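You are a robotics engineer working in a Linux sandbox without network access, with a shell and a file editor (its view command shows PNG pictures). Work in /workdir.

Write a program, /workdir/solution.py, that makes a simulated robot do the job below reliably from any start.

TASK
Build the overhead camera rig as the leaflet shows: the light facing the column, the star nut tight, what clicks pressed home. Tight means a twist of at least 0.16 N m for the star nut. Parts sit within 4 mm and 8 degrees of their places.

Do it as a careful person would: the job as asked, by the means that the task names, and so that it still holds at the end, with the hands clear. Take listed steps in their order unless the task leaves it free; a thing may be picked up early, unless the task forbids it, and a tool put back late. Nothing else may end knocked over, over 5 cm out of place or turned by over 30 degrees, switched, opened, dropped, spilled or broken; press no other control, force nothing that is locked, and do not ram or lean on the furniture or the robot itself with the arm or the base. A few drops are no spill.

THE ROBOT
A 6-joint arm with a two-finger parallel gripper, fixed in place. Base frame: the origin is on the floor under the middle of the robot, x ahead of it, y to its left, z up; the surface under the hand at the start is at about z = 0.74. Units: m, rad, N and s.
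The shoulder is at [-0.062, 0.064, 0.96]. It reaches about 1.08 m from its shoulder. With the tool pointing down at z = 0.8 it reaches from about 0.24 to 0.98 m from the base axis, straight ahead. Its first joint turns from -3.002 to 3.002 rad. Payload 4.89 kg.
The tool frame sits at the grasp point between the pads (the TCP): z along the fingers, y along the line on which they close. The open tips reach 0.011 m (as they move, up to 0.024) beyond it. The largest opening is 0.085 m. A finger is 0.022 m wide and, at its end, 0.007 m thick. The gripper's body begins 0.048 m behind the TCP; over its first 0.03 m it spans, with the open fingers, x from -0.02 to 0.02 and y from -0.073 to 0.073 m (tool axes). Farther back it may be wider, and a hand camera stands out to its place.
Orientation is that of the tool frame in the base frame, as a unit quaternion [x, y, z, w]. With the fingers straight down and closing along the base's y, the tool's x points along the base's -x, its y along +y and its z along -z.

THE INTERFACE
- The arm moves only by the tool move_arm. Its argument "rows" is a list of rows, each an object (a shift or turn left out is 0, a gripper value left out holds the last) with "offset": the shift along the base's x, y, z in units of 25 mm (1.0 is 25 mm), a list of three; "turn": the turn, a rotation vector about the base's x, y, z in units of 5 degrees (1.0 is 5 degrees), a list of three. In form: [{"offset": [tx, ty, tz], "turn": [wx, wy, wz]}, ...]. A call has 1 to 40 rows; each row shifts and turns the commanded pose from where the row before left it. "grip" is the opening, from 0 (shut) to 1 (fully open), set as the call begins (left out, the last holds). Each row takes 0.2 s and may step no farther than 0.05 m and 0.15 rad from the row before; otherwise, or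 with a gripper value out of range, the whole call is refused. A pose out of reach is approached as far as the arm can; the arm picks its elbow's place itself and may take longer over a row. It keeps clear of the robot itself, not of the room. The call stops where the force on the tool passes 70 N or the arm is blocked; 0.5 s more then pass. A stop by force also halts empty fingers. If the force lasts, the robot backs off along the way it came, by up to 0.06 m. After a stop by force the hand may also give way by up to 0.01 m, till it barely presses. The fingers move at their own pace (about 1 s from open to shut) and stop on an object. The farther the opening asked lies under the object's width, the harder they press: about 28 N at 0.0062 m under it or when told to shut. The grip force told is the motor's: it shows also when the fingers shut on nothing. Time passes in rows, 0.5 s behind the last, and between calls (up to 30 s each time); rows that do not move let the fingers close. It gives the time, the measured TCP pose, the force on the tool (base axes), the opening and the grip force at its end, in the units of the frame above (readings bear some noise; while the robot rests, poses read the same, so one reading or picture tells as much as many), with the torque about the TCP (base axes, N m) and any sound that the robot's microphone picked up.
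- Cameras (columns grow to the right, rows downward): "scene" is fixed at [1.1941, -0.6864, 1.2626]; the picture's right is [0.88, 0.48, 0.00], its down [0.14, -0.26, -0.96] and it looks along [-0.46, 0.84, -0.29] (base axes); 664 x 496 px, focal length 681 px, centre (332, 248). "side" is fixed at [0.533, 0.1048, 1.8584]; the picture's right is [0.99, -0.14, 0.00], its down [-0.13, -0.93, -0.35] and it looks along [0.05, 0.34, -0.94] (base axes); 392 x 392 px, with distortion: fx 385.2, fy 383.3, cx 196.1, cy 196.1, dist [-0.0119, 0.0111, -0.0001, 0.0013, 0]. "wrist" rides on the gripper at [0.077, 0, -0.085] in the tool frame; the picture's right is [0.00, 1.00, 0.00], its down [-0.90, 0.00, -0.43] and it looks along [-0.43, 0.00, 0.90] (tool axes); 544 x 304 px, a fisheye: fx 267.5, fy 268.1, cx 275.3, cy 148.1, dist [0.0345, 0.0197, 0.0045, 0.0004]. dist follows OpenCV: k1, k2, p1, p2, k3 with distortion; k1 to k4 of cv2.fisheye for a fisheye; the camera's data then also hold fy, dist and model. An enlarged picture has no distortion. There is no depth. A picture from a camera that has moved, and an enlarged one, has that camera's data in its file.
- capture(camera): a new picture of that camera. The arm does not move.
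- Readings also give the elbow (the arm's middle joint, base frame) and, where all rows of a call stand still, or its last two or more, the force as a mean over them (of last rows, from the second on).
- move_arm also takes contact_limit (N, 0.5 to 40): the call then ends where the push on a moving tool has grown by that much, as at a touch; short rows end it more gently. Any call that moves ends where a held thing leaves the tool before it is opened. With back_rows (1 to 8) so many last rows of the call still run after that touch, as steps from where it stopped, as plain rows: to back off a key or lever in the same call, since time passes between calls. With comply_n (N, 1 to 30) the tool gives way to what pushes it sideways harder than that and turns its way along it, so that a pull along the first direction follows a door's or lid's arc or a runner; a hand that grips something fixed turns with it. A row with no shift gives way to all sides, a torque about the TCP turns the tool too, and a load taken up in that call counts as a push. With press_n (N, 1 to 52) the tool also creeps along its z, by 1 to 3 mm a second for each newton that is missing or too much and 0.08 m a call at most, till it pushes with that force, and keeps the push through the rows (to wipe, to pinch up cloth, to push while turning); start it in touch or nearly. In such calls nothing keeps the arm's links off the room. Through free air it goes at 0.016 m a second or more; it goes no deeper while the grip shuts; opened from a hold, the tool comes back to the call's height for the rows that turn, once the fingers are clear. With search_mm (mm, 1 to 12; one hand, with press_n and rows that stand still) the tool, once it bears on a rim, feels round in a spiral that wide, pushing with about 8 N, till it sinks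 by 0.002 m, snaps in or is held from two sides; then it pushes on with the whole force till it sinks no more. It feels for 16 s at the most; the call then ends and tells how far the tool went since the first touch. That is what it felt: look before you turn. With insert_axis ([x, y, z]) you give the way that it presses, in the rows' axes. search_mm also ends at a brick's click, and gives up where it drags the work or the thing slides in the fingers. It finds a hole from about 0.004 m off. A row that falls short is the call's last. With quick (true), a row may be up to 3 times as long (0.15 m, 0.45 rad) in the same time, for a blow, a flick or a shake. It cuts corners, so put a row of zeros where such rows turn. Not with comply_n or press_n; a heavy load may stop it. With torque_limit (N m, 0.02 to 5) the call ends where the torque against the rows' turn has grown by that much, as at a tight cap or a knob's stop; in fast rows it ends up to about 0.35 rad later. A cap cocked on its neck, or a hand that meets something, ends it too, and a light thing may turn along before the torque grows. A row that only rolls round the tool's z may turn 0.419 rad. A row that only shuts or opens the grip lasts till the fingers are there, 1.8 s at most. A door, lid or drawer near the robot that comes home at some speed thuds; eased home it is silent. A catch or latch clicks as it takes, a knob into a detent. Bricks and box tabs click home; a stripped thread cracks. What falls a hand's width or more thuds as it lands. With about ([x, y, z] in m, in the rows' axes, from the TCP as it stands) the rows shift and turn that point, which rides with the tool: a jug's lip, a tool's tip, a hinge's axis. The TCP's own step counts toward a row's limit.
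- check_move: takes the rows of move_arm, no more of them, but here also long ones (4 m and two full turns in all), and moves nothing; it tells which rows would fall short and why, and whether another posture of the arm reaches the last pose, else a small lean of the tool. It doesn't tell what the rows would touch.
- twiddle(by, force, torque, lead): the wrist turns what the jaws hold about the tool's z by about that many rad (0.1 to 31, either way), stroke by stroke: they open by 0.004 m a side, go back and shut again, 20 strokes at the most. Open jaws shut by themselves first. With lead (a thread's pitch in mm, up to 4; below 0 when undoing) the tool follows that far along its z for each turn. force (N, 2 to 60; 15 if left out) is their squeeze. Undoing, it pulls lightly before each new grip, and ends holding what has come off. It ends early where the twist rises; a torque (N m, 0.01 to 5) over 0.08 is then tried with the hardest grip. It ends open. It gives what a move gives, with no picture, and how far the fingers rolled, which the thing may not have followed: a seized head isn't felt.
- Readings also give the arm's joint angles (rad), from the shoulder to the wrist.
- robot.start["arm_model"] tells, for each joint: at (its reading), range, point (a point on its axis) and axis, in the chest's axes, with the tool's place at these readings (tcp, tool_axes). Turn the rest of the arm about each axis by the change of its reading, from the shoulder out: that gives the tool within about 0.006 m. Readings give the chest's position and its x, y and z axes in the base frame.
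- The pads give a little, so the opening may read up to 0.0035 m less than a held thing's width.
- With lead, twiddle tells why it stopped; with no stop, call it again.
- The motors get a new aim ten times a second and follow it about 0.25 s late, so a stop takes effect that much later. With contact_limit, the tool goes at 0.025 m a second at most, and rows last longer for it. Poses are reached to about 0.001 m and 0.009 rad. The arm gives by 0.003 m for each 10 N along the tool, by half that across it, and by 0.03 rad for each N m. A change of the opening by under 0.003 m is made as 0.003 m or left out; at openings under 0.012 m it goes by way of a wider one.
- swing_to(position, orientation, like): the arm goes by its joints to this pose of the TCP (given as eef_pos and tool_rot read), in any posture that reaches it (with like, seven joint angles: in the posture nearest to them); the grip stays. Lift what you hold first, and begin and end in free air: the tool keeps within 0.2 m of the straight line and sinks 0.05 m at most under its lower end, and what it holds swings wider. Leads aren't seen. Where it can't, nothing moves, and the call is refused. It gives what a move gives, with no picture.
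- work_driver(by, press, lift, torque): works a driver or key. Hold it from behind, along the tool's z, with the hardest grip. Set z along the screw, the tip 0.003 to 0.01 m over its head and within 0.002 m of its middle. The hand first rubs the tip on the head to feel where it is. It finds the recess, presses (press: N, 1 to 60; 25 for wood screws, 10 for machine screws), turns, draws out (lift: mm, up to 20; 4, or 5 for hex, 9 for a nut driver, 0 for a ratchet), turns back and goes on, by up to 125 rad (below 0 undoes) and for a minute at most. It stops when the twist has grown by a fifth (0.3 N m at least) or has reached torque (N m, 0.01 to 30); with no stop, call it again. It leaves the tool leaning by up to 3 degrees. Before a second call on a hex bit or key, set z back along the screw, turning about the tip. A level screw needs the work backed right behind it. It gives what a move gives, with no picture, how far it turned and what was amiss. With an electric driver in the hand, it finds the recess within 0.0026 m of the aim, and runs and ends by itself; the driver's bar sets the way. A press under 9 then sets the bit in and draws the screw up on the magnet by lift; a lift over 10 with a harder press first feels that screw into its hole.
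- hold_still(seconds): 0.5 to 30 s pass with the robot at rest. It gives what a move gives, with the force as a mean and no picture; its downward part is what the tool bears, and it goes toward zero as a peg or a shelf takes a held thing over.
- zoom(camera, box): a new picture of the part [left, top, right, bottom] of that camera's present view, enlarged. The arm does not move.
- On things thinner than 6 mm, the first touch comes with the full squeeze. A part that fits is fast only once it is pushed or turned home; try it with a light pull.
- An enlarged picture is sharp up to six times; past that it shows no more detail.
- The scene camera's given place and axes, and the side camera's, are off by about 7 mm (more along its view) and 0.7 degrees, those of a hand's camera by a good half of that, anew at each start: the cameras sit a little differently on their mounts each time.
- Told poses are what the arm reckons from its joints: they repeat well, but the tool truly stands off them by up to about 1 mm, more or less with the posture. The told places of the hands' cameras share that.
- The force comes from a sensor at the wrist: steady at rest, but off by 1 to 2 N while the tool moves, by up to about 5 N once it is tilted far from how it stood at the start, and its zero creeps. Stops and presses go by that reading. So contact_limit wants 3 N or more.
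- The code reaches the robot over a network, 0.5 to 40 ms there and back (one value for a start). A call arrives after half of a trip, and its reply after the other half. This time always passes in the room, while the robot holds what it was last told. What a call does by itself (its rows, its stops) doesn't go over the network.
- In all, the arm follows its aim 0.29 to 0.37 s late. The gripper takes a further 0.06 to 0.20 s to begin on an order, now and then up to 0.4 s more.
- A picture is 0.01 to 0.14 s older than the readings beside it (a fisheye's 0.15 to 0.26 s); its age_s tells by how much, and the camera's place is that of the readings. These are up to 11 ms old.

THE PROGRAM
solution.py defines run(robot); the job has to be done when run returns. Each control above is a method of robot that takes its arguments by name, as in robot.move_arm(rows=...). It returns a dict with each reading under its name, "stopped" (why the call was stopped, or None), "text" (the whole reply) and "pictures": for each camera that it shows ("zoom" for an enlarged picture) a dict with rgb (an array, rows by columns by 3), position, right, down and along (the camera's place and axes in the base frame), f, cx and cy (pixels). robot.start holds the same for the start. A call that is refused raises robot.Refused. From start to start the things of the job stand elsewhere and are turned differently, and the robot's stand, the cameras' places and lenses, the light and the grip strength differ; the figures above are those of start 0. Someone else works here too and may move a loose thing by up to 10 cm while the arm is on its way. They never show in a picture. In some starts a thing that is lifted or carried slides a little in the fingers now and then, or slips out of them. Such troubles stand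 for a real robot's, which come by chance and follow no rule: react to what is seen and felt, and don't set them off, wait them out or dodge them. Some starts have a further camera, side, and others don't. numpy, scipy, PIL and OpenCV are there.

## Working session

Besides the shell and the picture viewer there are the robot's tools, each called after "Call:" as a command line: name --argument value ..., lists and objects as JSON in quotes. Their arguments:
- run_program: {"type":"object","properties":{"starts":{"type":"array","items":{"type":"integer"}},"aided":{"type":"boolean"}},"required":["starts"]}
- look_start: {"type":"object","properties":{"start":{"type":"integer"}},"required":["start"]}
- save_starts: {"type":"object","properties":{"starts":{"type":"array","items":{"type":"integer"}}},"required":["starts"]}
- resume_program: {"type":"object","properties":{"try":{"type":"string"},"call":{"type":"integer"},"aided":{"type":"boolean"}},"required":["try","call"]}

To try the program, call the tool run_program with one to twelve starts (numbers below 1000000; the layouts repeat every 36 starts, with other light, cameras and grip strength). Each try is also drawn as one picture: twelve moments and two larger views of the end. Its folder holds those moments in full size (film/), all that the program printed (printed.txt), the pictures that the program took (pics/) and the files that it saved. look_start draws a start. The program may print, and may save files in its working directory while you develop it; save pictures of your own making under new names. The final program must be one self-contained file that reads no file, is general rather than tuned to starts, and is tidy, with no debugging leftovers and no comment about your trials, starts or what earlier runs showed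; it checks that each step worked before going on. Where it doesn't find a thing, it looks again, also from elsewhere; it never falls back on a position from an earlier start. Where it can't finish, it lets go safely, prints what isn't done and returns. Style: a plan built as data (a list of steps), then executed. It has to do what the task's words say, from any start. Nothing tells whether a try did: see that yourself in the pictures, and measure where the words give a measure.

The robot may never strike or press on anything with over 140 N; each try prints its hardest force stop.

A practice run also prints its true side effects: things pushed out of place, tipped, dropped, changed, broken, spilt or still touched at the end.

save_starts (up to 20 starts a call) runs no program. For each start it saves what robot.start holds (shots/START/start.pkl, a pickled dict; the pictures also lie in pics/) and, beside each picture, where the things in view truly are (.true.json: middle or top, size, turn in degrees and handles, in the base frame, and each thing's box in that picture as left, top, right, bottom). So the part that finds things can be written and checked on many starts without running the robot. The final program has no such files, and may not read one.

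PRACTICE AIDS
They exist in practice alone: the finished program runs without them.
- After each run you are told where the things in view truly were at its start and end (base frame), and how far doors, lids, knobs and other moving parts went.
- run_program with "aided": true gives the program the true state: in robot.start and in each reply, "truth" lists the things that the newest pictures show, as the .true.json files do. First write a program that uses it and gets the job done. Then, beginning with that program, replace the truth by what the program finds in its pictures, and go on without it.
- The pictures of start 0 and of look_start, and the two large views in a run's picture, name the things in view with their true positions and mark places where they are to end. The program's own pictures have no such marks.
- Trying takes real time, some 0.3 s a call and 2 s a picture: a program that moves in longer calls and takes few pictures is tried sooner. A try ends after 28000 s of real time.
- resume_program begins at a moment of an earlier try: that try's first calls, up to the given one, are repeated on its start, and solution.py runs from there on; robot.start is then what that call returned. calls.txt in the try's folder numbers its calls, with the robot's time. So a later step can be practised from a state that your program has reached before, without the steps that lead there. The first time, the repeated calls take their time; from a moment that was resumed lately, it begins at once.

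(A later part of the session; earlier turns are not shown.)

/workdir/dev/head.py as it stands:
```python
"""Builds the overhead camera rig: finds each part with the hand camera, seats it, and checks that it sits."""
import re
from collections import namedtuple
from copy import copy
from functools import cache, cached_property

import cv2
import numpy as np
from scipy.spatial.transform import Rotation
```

Call:
run_program --starts '[0,2,4]'

```text
start 0: the program ran to its end; ended at 1040 s after 634 calls; force stops 0; side effects: rig foam is still touched; picture: runs/024_start0/film.png
truly, at the start (base frame, m): slate stand middle [0.654, 0.507, 0.762], turned -53.0 degrees; red boom middle [0.347, 0.618, 0.775], turned -45.0 degrees; counterweight middle [0.413, 0.858, 0.759], turned -167.0 degrees; small camera middle [0.902, 0.201, 0.779], turned -141.0 degrees; black column middle [0.425, 0.766, 0.806], turned -45.0 degrees; silver column middle [0.496, 0.695, 0.798], turned -45.0 degrees; star nut middle [0.395, 0.73, 0.758], turned 91.0 degrees; battery pack middle [0.75, 0.294, 0.759], turned 9.0 degrees; microphone middle [0.696, 0.269, 0.754], turned 138.0 degrees; foam windscreen middle [0.863, 0.117, 0.768], turned -106.0 degrees; video light middle [0.752, 0.136, 0.75], turned -108.0 degrees; column board middle [0.404, 0.674, 0.748], turned -45.0 degrees; gas cartridge middle [-0.042, 0.759, 0.774], turned -45.0 degrees; cartridge rest middle [-0.04, 0.762, 0.748], turned -45.0 degrees
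truly, at the end (base frame, m): slate stand middle [0.654, 0.507, 0.762], turned -53.0 degrees; red boom middle [0.616, 0.555, 0.945], turned -56.0 degrees; counterweight middle [0.561, 0.637, 0.949], turned 114.0 degrees; small camera middle [0.664, 0.484, 0.936], turned 123.0 degrees; black column middle [0.597, 0.583, 0.816], turned -55.0 degrees; silver column middle [0.597, 0.583, 0.904], turned -55.0 degrees; star nut middle [0.597, 0.583, 0.949], turned 73.0 degrees; battery pack middle [0.664, 0.483, 0.974], turned -57.0 degrees; microphone middle [0.629, 0.535, 0.961], turned -161.0 degrees; foam windscreen middle [0.63, 0.534, 0.993], turned 46.0 degrees; video light middle [0.752, 0.136, 0.75], turned -108.0 degrees; leaflet middle [0.735, 0.573, 1.05], turned -45.0 degrees; column board middle [0.404, 0.674, 0.748], turned -45.0 degrees; camera board middle [0.872, 0.259, 0.748], turned -42.0 degrees
the hand was stopped: stopped in row 3: the held thing left the tool; the commanded pose is now the measured one
the fingers did not get hold of the windscreen
the windscreen has left the fingers
there is no way to see the table
the windscreen has left the fingers
not done: windscreen, light
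cpu 163

start 2: the program ran to its end; ended at 1229 s after 803 calls; force stops 0; side effects: rig lamp is still touched; picture: runs/024_start2/film.png
truly, at the start (base frame, m): slate stand middle [0.536, 0.476, 0.762], turned -40.0 degrees; red boom middle [0.197, 0.728, 0.775], turned 151.0 degrees; counterweight middle [0.389, 0.745, 0.762], turned 13.0 degrees; small camera middle [0.631, 0.178, 0.779], turned -34.0 degrees; black column middle [0.339, 0.758, 0.806], turned -45.0 degrees; silver column middle [0.409, 0.687, 0.798], turned -45.0 degrees; star nut middle [0.314, 0.825, 0.758], turned -30.0 degrees; battery pack middle [0.691, 0.255, 0.759], turned -43.0 degrees; microphone middle [0.481, 0.29, 0.751], turned -62.0 degrees; foam windscreen middle [0.824, 0.067, 0.758], turned -97.0 degrees; video light middle [0.861, 0.22, 0.759], turned 44.0 degrees; leaflet middle [0.628, 0.538, 1.05], turned -45.0 degrees; column board middle [0.317, 0.666, 0.748], turned -45.0 degrees; camera board middle [0.717, 0.198, 0.748], turned -46.0 degrees
truly, at the end (base frame, m): slate stand middle [0.536, 0.476, 0.762], turned -40.0 degrees; red boom middle [0.488, 0.514, 0.945], turned -43.0 degrees; counterweight middle [0.416, 0.581, 0.948], turned -19.0 degrees; small camera middle [0.55, 0.455, 0.937], turned -43.0 degrees; black column middle [0.463, 0.537, 0.816], turned -132.0 degrees; silver column middle [0.463, 0.537, 0.904], turned -42.0 degrees; star nut middle [0.463, 0.537, 0.949], turned -35.0 degrees; battery pack middle [0.551, 0.455, 0.974], turned -43.0 degrees; microphone middle [0.505, 0.497, 0.961], turned -174.0 degrees; foam windscreen middle [0.506, 0.496, 0.993], turned -56.0 degrees; video light middle [0.716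, 0.181, 0.821], turned -25.0 degrees; camera board middle [0.717, 0.198, 0.748], turned -46.0 degrees; chilli oil bottle middle [0.934, -0.104, 0.806], turned -45.0 degrees; lemon oil bottle middle [0.874, -0.164, 0.806], turned -45.0 degrees; leaflet middle [0.628, 0.538, 1.05], turned -45.0 degrees; basil oil bottle middle [0.99, -0.16, 0.806], turned -45.0 degrees
the fingers did not get hold of the windscreen
there is no free way
there is no free way
there is no free way
there is no free way
there is no free way
not done: light
cpu 143

start 4: the program ran to its end; ended at 1296 s after 909 calls; force stops 0; side effects: none; picture: runs/024_start4/film.png
truly, at the start (base frame, m): slate stand middle [0.635, 0.394, 0.762], turned -48.0 degrees; red boom middle [0.359, 0.518, 0.775], turned -46.0 degrees; counterweight middle [0.364, 0.674, 0.762], turned 142.0 degrees; small camera middle [0.905, 0.255, 0.771], turned 138.0 degrees; black column middle [0.441, 0.664, 0.806], turned -46.0 degrees; silver column middle [0.51, 0.592, 0.798], turned -46.0 degrees; star nut middle [0.427, 0.563, 0.758], turned -177.0 degrees; battery pack middle [0.656, 0.091, 0.756], turned -173.0 degrees; microphone middle [0.493, 0.328, 0.751], turned 71.0 degrees; foam windscreen middle [0.798, 0.048, 0.768], turned 19.0 degrees; video light middle [0.833, 0.128, 0.758], turned 125.0 degrees; column board middle [0.417, 0.573, 0.748], turned -46.0 degrees; leaflet middle [0.699, 0.467, 1.05], turned -45.0 degrees
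truly, at the end (base frame, m): slate stand middle [0.635, 0.394, 0.762], turned -48.0 degrees; red boom middle [0.592, 0.438, 0.945], turned -52.0 degrees; counterweight middle [0.531, 0.515, 0.948], turned 71.0 degrees; small camera middle [0.646, 0.371, 0.937], turned -51.0 degrees; black column middle [0.571, 0.465, 0.816], turned -50.0 degrees; silver column middle [0.572, 0.465, 0.904], turned -50.0 degrees; star nut middle [0.572, 0.465, 0.949], turned -162.0 degrees; battery pack middle [0.646, 0.37, 0.975], turned -51.0 degrees; microphone middle [0.607, 0.419, 0.961], turned -155.0 degrees; foam windscreen middle [0.608, 0.418, 0.993], turned 53.0 degrees; video light middle [0.74, 0.361, 0.801], turned -48.0 degrees; leaflet middle [0.699, 0.467, 1.05], turned -45.0 degrees; column board middle [0.417, 0.573, 0.748], turned -46.0 degrees
the fingers did not get hold of the windscreen
the fingers did not get hold of the windscreen
the fingers did not get hold of the windscreen
the fingers did not get hold of the windscreen
the camera is not in its place
the camera is not in its place
the camera is not in its place
the camera is not in its place
the camera is not in its place
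not done: battery, windscreen
cpu 147
```

```bash
cd /workdir && ls dev runs | head -100 && wc -l dev/[a-j]_*.py dev/head.py && cat dev/lg.sh && cat dev/mk.sh
```

```text
dev:
a_geo.py
b_arm.py
c_shape.py
d_parts.py
e_vision.py
f_motion.py
fd2.py
fd3.py
fitdims.py
g_bench.py
h_plan.py
head.py
i_eyes.py
j_job.py
k0.py
lg.sh
lib.py
log.py
mk.sh
old_job.txt
ortho.py
q.py
run_survey.py
sh.py
t1.py
t2.py
t3.py
t4.py
t5.py
v1.py
v2.py
x1.py
x2.py
xbase.py
xh.py

runs:
002_start0
003_start6
004_start0
005_start4
006_start4
007_start18
007_start4
009_start0
009_start12
010_start1
010_start13
010_start14
010_start15
010_start16
010_start17
010_start18
010_start2
010_start3
010_start48
010_start5
010_start7
011_start0
011_start2
011_start4
012_start0
012_start4
013_start0
013_start4
014_start0
015_start0
016_start4
016_start5
016_start7
017_start0
017_start2
017_start4
018_start4
019_start4
020_start4
021_start4
022_start2
023_start4
024_start0
024_start2
024_start4
    79 dev/a_geo.py
    88 dev/b_arm.py
   166 dev/c_shape.py
   176 dev/d_parts.py
   353 dev/e_vision.py
   274 dev/f_motion.py
   163 dev/g_bench.py
   118 dev/h_plan.py
   219 dev/i_eyes.py
   395 dev/j_job.py
    11 dev/head.py
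  2042 total
#!/bin/bash
# lg.sh run_dir from_regex to_regex
sed -n "/$2/,/${3:-NOTHING}/p" $1/log.txt | sed 's/|* *hardest press.*//' | grep -v "'rows': 1, 'grip'\|> measure_seat\|measure_seat True\|> sits" | grep -v "\(swing_to\|hold_still\|move_arm {'rows': [0-9]*\(, 'contact_limit': \(8\|15\|6\)\)\?}\).* w [0-9.]* [0-9.]* *$" | sed "s/move_arm //; s/  */ /g; s/\[ /[/g; s/ \]/]/g; s/'//g; s/rows: //; s/stopped in row \([0-9]*\): the \(force\|torque\).*was asked/STOP\1/; s/stopped in row \([0-9]*\): the torque grew by the amount asked/TSTOP\1/; s/contact_limit/cl/; s/\.0* / /g; s/, /,/g" | cut -c1-${W:-200}
#!/bin/bash
cd /workdir; (cat dev/head.py dev/[a-j]_*.py; for f in "$@"; do echo "import time,pickle"; cat $f; done) > solution.py; python3 -c "import ast;ast.parse(open('solution.py').read())"; wc -l solution.py
```

```bash
cd /workdir && cat dev/j_job.py
```

```text
# ---------------------------------------------------------------- doing the work

PAD_FRICTION, LIGHT_PULL = 0.75, 3.0


class Builder:
    """Carries out the plan."""

    def __init__(self, robot):
        self.hand = hand = Hand(robot)
        pictures = robot.start['pictures']
        self.bench = Bench(find_table([pictures['scene'], pictures['wrist']], hand.arm.base).pose, hand.arm.base)
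        self.scout, self.planned_for, self.fast = Scout(hand, self.bench), None, set()
        self.setbacks = self.reviews = 0

    def go(self, tool, q):
        """Travels to a tool pose near the given posture."""
        goal = self.hand.arm.joints(tool, np.sign(q[4]))
        if self.hand.arm.slack(goal) < -0.03 or not self.hand.travel(goal, self.bench.obstacles(), self.bench.table):
            raise Setback('there is no free way')

    def opening_for(self, part, tool, width, back):
        """The widest useful opening with which the fingers pass freely to or from a hold."""
        way, world = shifted(np.tile(tool, (4, 1, 1)), -np.outer(np.linspace(0, back, 4), tool[:3, 2])), self.bench.obstacles(part)
        openings = np.minimum(width + 2 * (SIDE_GAP + np.arange(5) * MM), FULL_OPENING)
        gaps = [min(finger_gap(way, opening, world).min(), (opening - width) / 2 - 3 * MM) for opening in openings]
        return openings[np.argmax(gaps + 0.05 * openings)]

    def take(self, part, transfer, views):
        """Shuts the fingers on a part, after a last look at it."""
        hand, bench = self.hand, self.bench
        tool = bench.poses[part] @ transfer.hold
        opening = self.opening_for(part, tool, transfer.width, transfer.back)
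        hand.grip(opening)
        self.go(shifted(tool, -transfer.back * tool[:3, 2]), transfer.q)
        hand.rest()
        near = part.hull[np.linalg.norm(part.hull - transfer.hold[:3, 3], axis=1) < 0.1]
        view, hiders = hand.snap(carry(bench.poses[part], near)), bench.hiders(part)
        fit = refine(part, bench.poses[part], views + [view], hiders, FINE, leeway(3, 0.3 if part is STAND else 5))
        last = refine(part, fit.pose, [view], hiders, FINE[-1:])
        if last.quality < 0.55 * fit.quality and last.shown > 25:
            raise Setback(f'the {part.name} has moved')
        bench.poses[part], tool = fit.pose, fit.pose @ transfer.hold
        hand.slide(shifted(tool, -(transfer.back - 0.008) * tool[:3, 2]), 0.05)
        hand.slide(tool, 0.02, contact_limit=6)
        if not hand.stopped:
            hand.grip(transfer.width - part.squash if part.squash else 0)
        if hand.stopped or hand.squeeze < 2 or abs(hand.width + part.squash - transfer.width) > 4.5 * MM:
            hand.grip(opening)
            hand.withdraw(transfer.back)
            raise Setback(f'the fingers did not get hold of the {part.name}')
        hand.load = Load(part, inv(hand.tool) @ bench.poses.pop(part), hand.width)

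    def lift(self, height):
        self.hand.feel_to(shifted(self.hand.tool, height * Z), limit=15)
        self.scout.check_load()

    def release(self):
        """Lets go of the load where it is and draws back."""
        hand, (part, grip, width) = self.hand, self.hand.load
        back = run_up(part, inv(grip), width)
        self.bench.poses[part], hand.load = hand.tool @ grip, None
        hand.grip(self.opening_for(part, hand.tool, width + part.squash, back))
        hand.withdraw(back)

    def placement(self, T, rise):
        """Of the equal ways to bring the load down to pose T, the best one's cost, turn and posture."""
        part, grip, width = self.hand.load
        tools, back = T @ part.symmetries @ inv(grip), run_up(part, inv(grip), width)
        costs, q = access(self.hand, tools, width, back, rise[2], self.bench.obstacles(), least=-1.5 * MM)
        return costs.min(), part.symmetries[costs.argmin()], q[costs.argmin()]

    def hover(self, T, rise, points=()):
        """Brings the load over a pose and measures it there; returns its turn and a view that shows the points, too."""
        hand = self.hand
        for _ in range(3):
            cost, symmetry, q = self.placement(T, rise)
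            if cost == np.inf:
                break
            self.go(shifted(T, rise) @ symmetry @ inv(hand.load.grip), q)
            before, view = hand.load.grip, self.scout.check_load(points)
            distance, angle = hand.load.part.differ(before, hand.load.grip)
            if distance < 4 * MM and angle < 0.08:
                return symmetry, view
        raise Setback(f'the {hand.load.part.name} cannot be put there as it is held')

    def set_down(self, T):
        """Stands the load at a pose on the table and lets go of it."""
        hand = self.hand
        symmetry, _ = self.hover(T, LIFT * Z)
        hand.settle_at(shifted(T, 8 * MM * Z) @ symmetry @ inv(hand.load.grip))
        hand.slide(shifted(hand.tool, -14 * MM * Z), 0.005, contact_limit=3)
        hand.require_load()
        self.release()

    def height(self, step):
        """How far the load is above its seat."""
        return (inv(self.bench.seat(step)) @ self.hand.tool @ self.hand.load.grip)[2, 3]

    def way_in(self, step):
        """The direction in which the step's part is pressed."""
        return self.bench.poses[STAND][:3, :3] @ spin(Y, step.lean) @ -Z

    def line_up(self, step):
        """Brings the load just over its seat, checking both on the way."""
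        hand, bench, depth = self.hand, self.bench, step.depth * MM
        seat = bench.seat(step)
        mouth = carry(seat, grid([-0.02, 0.02], [-0.02, 0.02], [depth - 0.02, depth]))
        symmetry, view = self.hover(seat, (depth + HOVER) * seat[:3, 2], mouth)
        hiders = bench.hiders(step.onto) + step.part.solids.at(hand.tool @ hand.load.grip)
        fit = refine(step.onto, bench.poses[step.onto], [view], hiders, FINE, leeway(0.7, 0.2))
        if fit.quality > 0.4:
            bench.move(step.onto, fit.pose)
        elif fit.quality < 0.12 and fit.shown > 60:
            raise Setback(f'the {step.onto.name} has moved')
        hand.settle_at(bench.seat(step) @ pose(None, (depth + 3 * MM) * Z) @ symmetry @ inv(hand.load.grip))

    def lower(self, step):
        """Feels the load down into its seat, searching for the opening if it meets the rim."""
        hand, down = self.hand, -self.bench.seat(step)[:3, 2]
        entered = THREAD + 3 * MM if step.twist else np.clip(step.depth / 2, 4, 6) * MM
        for attempt in range(4):
            for height, speed in ((step.depth * MM - 7 * MM, 0.005), (-1.5 * MM, 0.01)):
                if self.height(step) > max(height, -1.5 * MM) + MM:
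                    hand.slide(shifted(hand.tool, (self.height(step) - height) * down), speed, contact_limit=4 + attempt)
                    if hand.stopped:
                        break
            hand.require_load()
            if self.height(step) < entered:
                return
            if attempt in (1, 2):
                hand.bear(down, 9, search_mm=4)
                hand.bear(down, 1)
        hand.slide(shifted(hand.tool, (self.height(step) - step.depth * MM - HOVER) * down), 0.03)
        raise Setback(f'the {step.part.name} did not find its way in')

    def press(self, step):
        """Pushes the load home as hard as the hold allows; True if something clicked."""
        hand, before = self.hand, self.hand.clicks
        if step.clicks or step.twist:
            hand.push(self.way_in(step), min(step.force, PAD_FRICTION * hand.squeeze), lambda: hand.clicks > before)
        elif self.height(step) > 1.5 * MM:
            hand.push(self.way_in(step), step.force, lambda: self.height(step) < 0)
        hand.require_load()
        hand.load = hand.load._replace(grip=inv(hand.tool) @ shifted(hand.tool @ hand.load.grip, max(-self.height(step), 0) * Z))
        return hand.clicks > before

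    def tamp(self, step):
        """Presses a part that stands in its seat with the shut finger tips."""
        hand, bench, before = self.hand, self.bench, self.hand.clicks
        top = carry(bench.poses[step.part], step.part.corners[:, 2].max() * Z[None])
        heading, lean, roll = np.radians(grid(np.arange(0, 360, 45), [0, 15, 30], np.arange(0, 360, 45))).T
        rot = spin(Z, heading) @ spin(Y, np.pi - lean) @ spin(Z, roll)
        tools = pose(rot, top - rot[..., 2] * tip_reach(0))
        costs, q = access(hand, tools, 0, 0, LIFT, bench.obstacles(step.part))
        k = np.argmin(costs + 3 * lean)
        if costs[k] == np.inf:
            raise Setback(f'there is no way to press on the {step.part.name}')
        hand.grip(0)
        self.go(shifted(tools[k], LIFT * Z), q[k])
        hand.slide(shifted(tools[k], -4 * MM * Z), 0.01, contact_limit=4)
        hand.push(self.way_in(step), step.force, lambda: hand.clicks > before)
        hand.slide(shifted(hand.tool, LIFT * Z), 0.05)

    def secure(self):
        """Tries the column with a light pull at the nut, and presses home any joint of it that has let go."""
        hand, bench, nut = self.hand, self.bench, STEP_FOR[NUT]
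        weight = sum(step.weight for step in PLAN if step.part in bench.rig or bench.at_seat(step.part))
        for _ in range(5):
            if not hand.load:
                views = self.scout.view_seat(nut)
                self.scout.sits(nut, views)
                self.take(NUT, plan_hold(hand, bench, NUT), views)
            if hand.tug(weight + LIGHT_PULL):
                hand.pops = 0
                return
            if not self.press(nut):
                self.release()
                self.tamp(nut)
        raise Setback('the column does not hold')

    def free_roll(self):
        """The range of the last joint within which the hand can turn where it is."""
        hand = self.hand
        q = np.tile(hand.q, (121, 1))
        q[:, 5] = np.linspace(hand.arm.low[5] + 0.1, hand.arm.high[5] - 0.1, len(q))
        world = self.bench.obstacles(BOOM, SILVER_COLUMN)
        gaps = np.minimum(arm_gap(hand.arm, q, world), finger_gap(hand.arm.tool(q), hand.load.width + 3 * SIDE_GAP, world))
        blocked = q[gaps < min(2 * MM, gaps[np.abs(q[:, 5] - hand.q[5]).argmin()] - MM), 5]
        return max([q[0, 5], *blocked[blocked < hand.q[5]] + 0.05]), min([q[-1, 5], *blocked[blocked > hand.q[5]] - 0.05])

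    def unwind(self):
        """Takes the twist off the nut; if it has made a joint of the column let go, presses that home."""
        if self.hand.twist > 0.12:
            self.hand.roll(-0.025)
        if self.hand.pops:
            self.secure()

    def regrip(self, step, height):
        """Opens, turns back by whole points of the star, goes down to the nut's height and shuts again."""
        hand, point = self.hand, np.pi / 3
        self.unwind()
        back = np.floor((hand.q[5] - self.free_roll()[0]) / point) * point
        hand.grip(hand.load.width + 3 * SIDE_GAP)
        hand.roll(-back, 0.4, self.height(step) - height)
        hand.grip(0)
        if abs(hand.width - hand.load.width) > 3 * MM:
            raise Setback('the fingers have lost the star nut')

    def screw(self, step):
        """Runs the held nut down, stroke by stroke, and tightens it."""
        hand, height = self.hand, self.height(step)
        for _ in range(60):
            if self.free_roll()[1] - hand.q[5] < 0.8:
                self.regrip(step, max(height, 0))
            start, end = hand.q[5], self.free_roll()[1]
            stroke = min(end - start, 5.2)
            if hand.twist < 0.07:
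                hand.roll(stroke, 0.13, stroke / 2 / np.pi * PITCH, torque_limit=0.07)
            for creep in range(60):
                if hand.twist >= step.twist:
                    self.unwind()
                    return self.secure()
                if end - hand.q[5] < 0.03 or (creep > 8 and hand.twist < 0.07):
                    break
                hand.roll(0.025 if hand.twist > 0.15 else 0.05)
            height -= (hand.q[5] - start) / 2 / np.pi * PITCH
            if height < -THREAD:
                break
        raise Setback('the star nut does not get tight')

    def set_aside(self, part, keep_out=Solids()):
        views = self.scout.locate(part)
        transfer = plan_transfer(self.hand, self.bench, part, None, keep_out, self.setbacks / 2)
        if transfer.cost == np.inf:
            raise Setback(f'the {part.name} cannot be moved out of the way')
        self.take(part, transfer, views)
        self.lift(LIFT)
        self.set_down(transfer.stopover)

    def make_room(self):
        """Draws the stand clear of the wall, if the rig cannot be built where it is."""
        hand, bench = self.hand, self.bench
        for _ in range(5):
            if self.planned_for is not None and STAND.differ(self.planned_for, bench.poses[STAND])[0] < 5 * MM:
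                return
            shift = plan_shift(hand, bench)
            if shift is None:
                self.planned_for = bench.poses[STAND]
                return
            goal, swept, blockers = shift
            for part in blockers:
                self.set_aside(part, swept)
            now, there = bench.poses[STAND], reach(hand, STAND, goal, 0, bench.obstacles(*bench.rig))
            self.take(STAND, plan_hold(hand, bench, STAND, extra=there.costs), [])
            hand.follow(between(now, goal, np.linspace(0, 1, 26)[1:]) @ inv(hand.load.grip), contact_limit=35)
            self.release()
            bench.poses[STAND], moved = now, bench.poses[STAND]
            bench.move(STAND, moved)
            self.scout.measure_stand()

    def clear_for(self, part):
        """Sets aside a neighbour that keeps the fingers from a part."""
        hand, bench = self.hand, self.bench
        T, loose = bench.poses[part], [other for other in bench.poses if other in LOOSE and other not in [part, *bench.rig]]
        for other in sorted(loose, key=lambda other: np.linalg.norm(other.middle(bench.poses[other]) - part.middle(T)))[:3]:
            if reach(hand, part, T, LIFT, bench.obstacles(part, other)).costs.min() < np.inf:
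                return self.set_aside(other, part.solids.at(T).grown(0.06))
        raise Setback(f'there is no way to take the {part.name}')

    def bring(self, step):
        """Takes the step's part and brings it into its seat; False if it only got as far as a stopover."""
        hand, bench, part = self.hand, self.bench, step.part
        views = self.scout.locate(part)
        across, height, tilt, turn = self.scout.misfit(step, bench.poses[part])
        if across < 3.5 * MM and -5 * MM < height < step.depth * MM - 2 * MM and max(tilt, turn) < 0.12:
            upright = np.where(holds_of(part).poses[:, 2, 2] < -0.99, 0, np.inf if step.twist else 0.3)
            self.take(part, plan_hold(hand, bench, part, 4 * MM, upright), views)
            if step.clicks and hand.tug(step.weight + LIGHT_PULL / (3 if part is BATTERY else 1)):
                self.fast.add(part)
        else:
            rise = max(LIFT, bench.at_seat(part) * (step.depth * MM + HOVER - height))
            transfer = plan_transfer(hand, bench, part, seat_costs(hand, bench, step), whim=self.setbacks / 2)
            if transfer.cost == np.inf:
                self.clear_for(part)
                return False
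            self.take(part, transfer, views)
            self.fast.discard(part)
            self.lift(rise)
            if transfer.stopover is not None:
                self.set_down(transfer.stopover)
                return False
            self.line_up(step)
        if part not in self.fast:
            self.lower(step)
        return True

    def make_fast(self, step):
        """Goes on until the step's click has been heard and every joint that let go is home again."""
        hand = self.hand
        for attempt in range(3):
            if hand.clicks < step.clicks and hand.pops and NUT in self.fast:
                self.secure()
                self.release()
            if hand.clicks >= step.clicks or not step.clicks or step.part in self.fast:
                return self.fast.add(step.part)
            if attempt < 2:
                self.tamp(step)
        raise Setback(f'the {step.part.name} did not click')

    def advance(self, step):
        """Takes the step's part one move nearer to its seat; adds it to the rig once it is seen to sit."""
        hand, bench, scout, part = self.hand, self.bench, self.scout, step.part
        if not scout.measure_seat(step):
            if step.onto is bench.rig[-1] is not STAND:
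                bench.rig.pop()
            raise Setback(f'the {step.onto.name} is not in its place')
        self.make_room()
        placed = bench.at_seat(part) and (part in self.fast or not (step.clicks or step.twist))
        if not (placed and scout.sits(step, scout.view_seat(step))):
            if not self.bring(step):
                return
            if step.twist:
                self.screw(step)
                self.fast.add(part)
            elif part not in self.fast and self.press(step) and not hand.pops:
                self.fast.add(part)
            self.release()
            if not scout.sits(step, scout.view_seat(step)):
                raise Setback(f'the {part.name} does not sit')
        self.make_fast(step)
        bench.rig.append(part)
        hand.clicks, hand.pops, self.setbacks = 0, 0 if NUT in self.fast else hand.pops, 0

    def review(self):
        """Looks the finished rig over; a part that does not seem to sit any more is taken off the list of what is done."""
        bench, steps = self.bench, [step for step in PLAN if step.onto in (BOOM, CAMERA, MICROPHONE)]
        points = np.concatenate([carry(bench.poses[part], part.hull[::4]) for part in [BOOM] + [step.part for step in steps]])
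        views = self.scout.inspect(BOOM, carry(inv(bench.poses[BOOM]), points), 3)
        for step in steps:
            if step.onto not in bench.rig or not self.scout.sits(step, views):
                bench.rig.remove(step.part)

    def let_go(self):
        """Frees the hand: leaves the load in its seat if it is in there, else sets it down on the table."""
        hand, bench = self.hand, self.bench
        if not hand.load:
            return
        hand.rest()
        part, step = hand.load.part, STEP_FOR.get(hand.load.part)
        T = hand.tool @ hand.load.grip
        if not hand.holds_load():
            hand.load = None
            if step and not bench.at_seat(part, T):
                return self.scout.look_around()
            bench.poses[part] = T
            return hand.spread(bench.obstacles())
        if not step or (bench.at_seat(part, T) and self.height(step) < step.depth * MM):
            return self.release()
        poses, _ = stopovers(hand, bench, part, hand.tool[:3, 3])
        self.set_down(min(poses, key=lambda T: self.placement(T, LIFT * Z)[0] + self.setbacks * hand.rng.random()))

    def missing(self):
        return [step for step in PLAN if step.part not in self.bench.rig]

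    def proceed(self):
        """Does the next thing that is due; False when nothing is left."""
        self.let_go()
        if STAND not in self.bench.poses:
            self.scout.explore()
        elif self.missing():
            self.advance(self.missing()[0])
        elif self.reviews < 2:
            self.review()
            self.reviews += 1 if self.missing() else 2
        else:
            return False
        return True


def run(robot):
    builder = Builder(robot)
    for _ in range(80):
        try:
            if not builder.proceed():
                break
        except Setback as setback:
            print(setback)
            builder.setbacks += 1
            if builder.setbacks > 4:
                break
    if builder.missing():
        print('not done:', ', '.join(step.part.name for step in builder.missing()))
```

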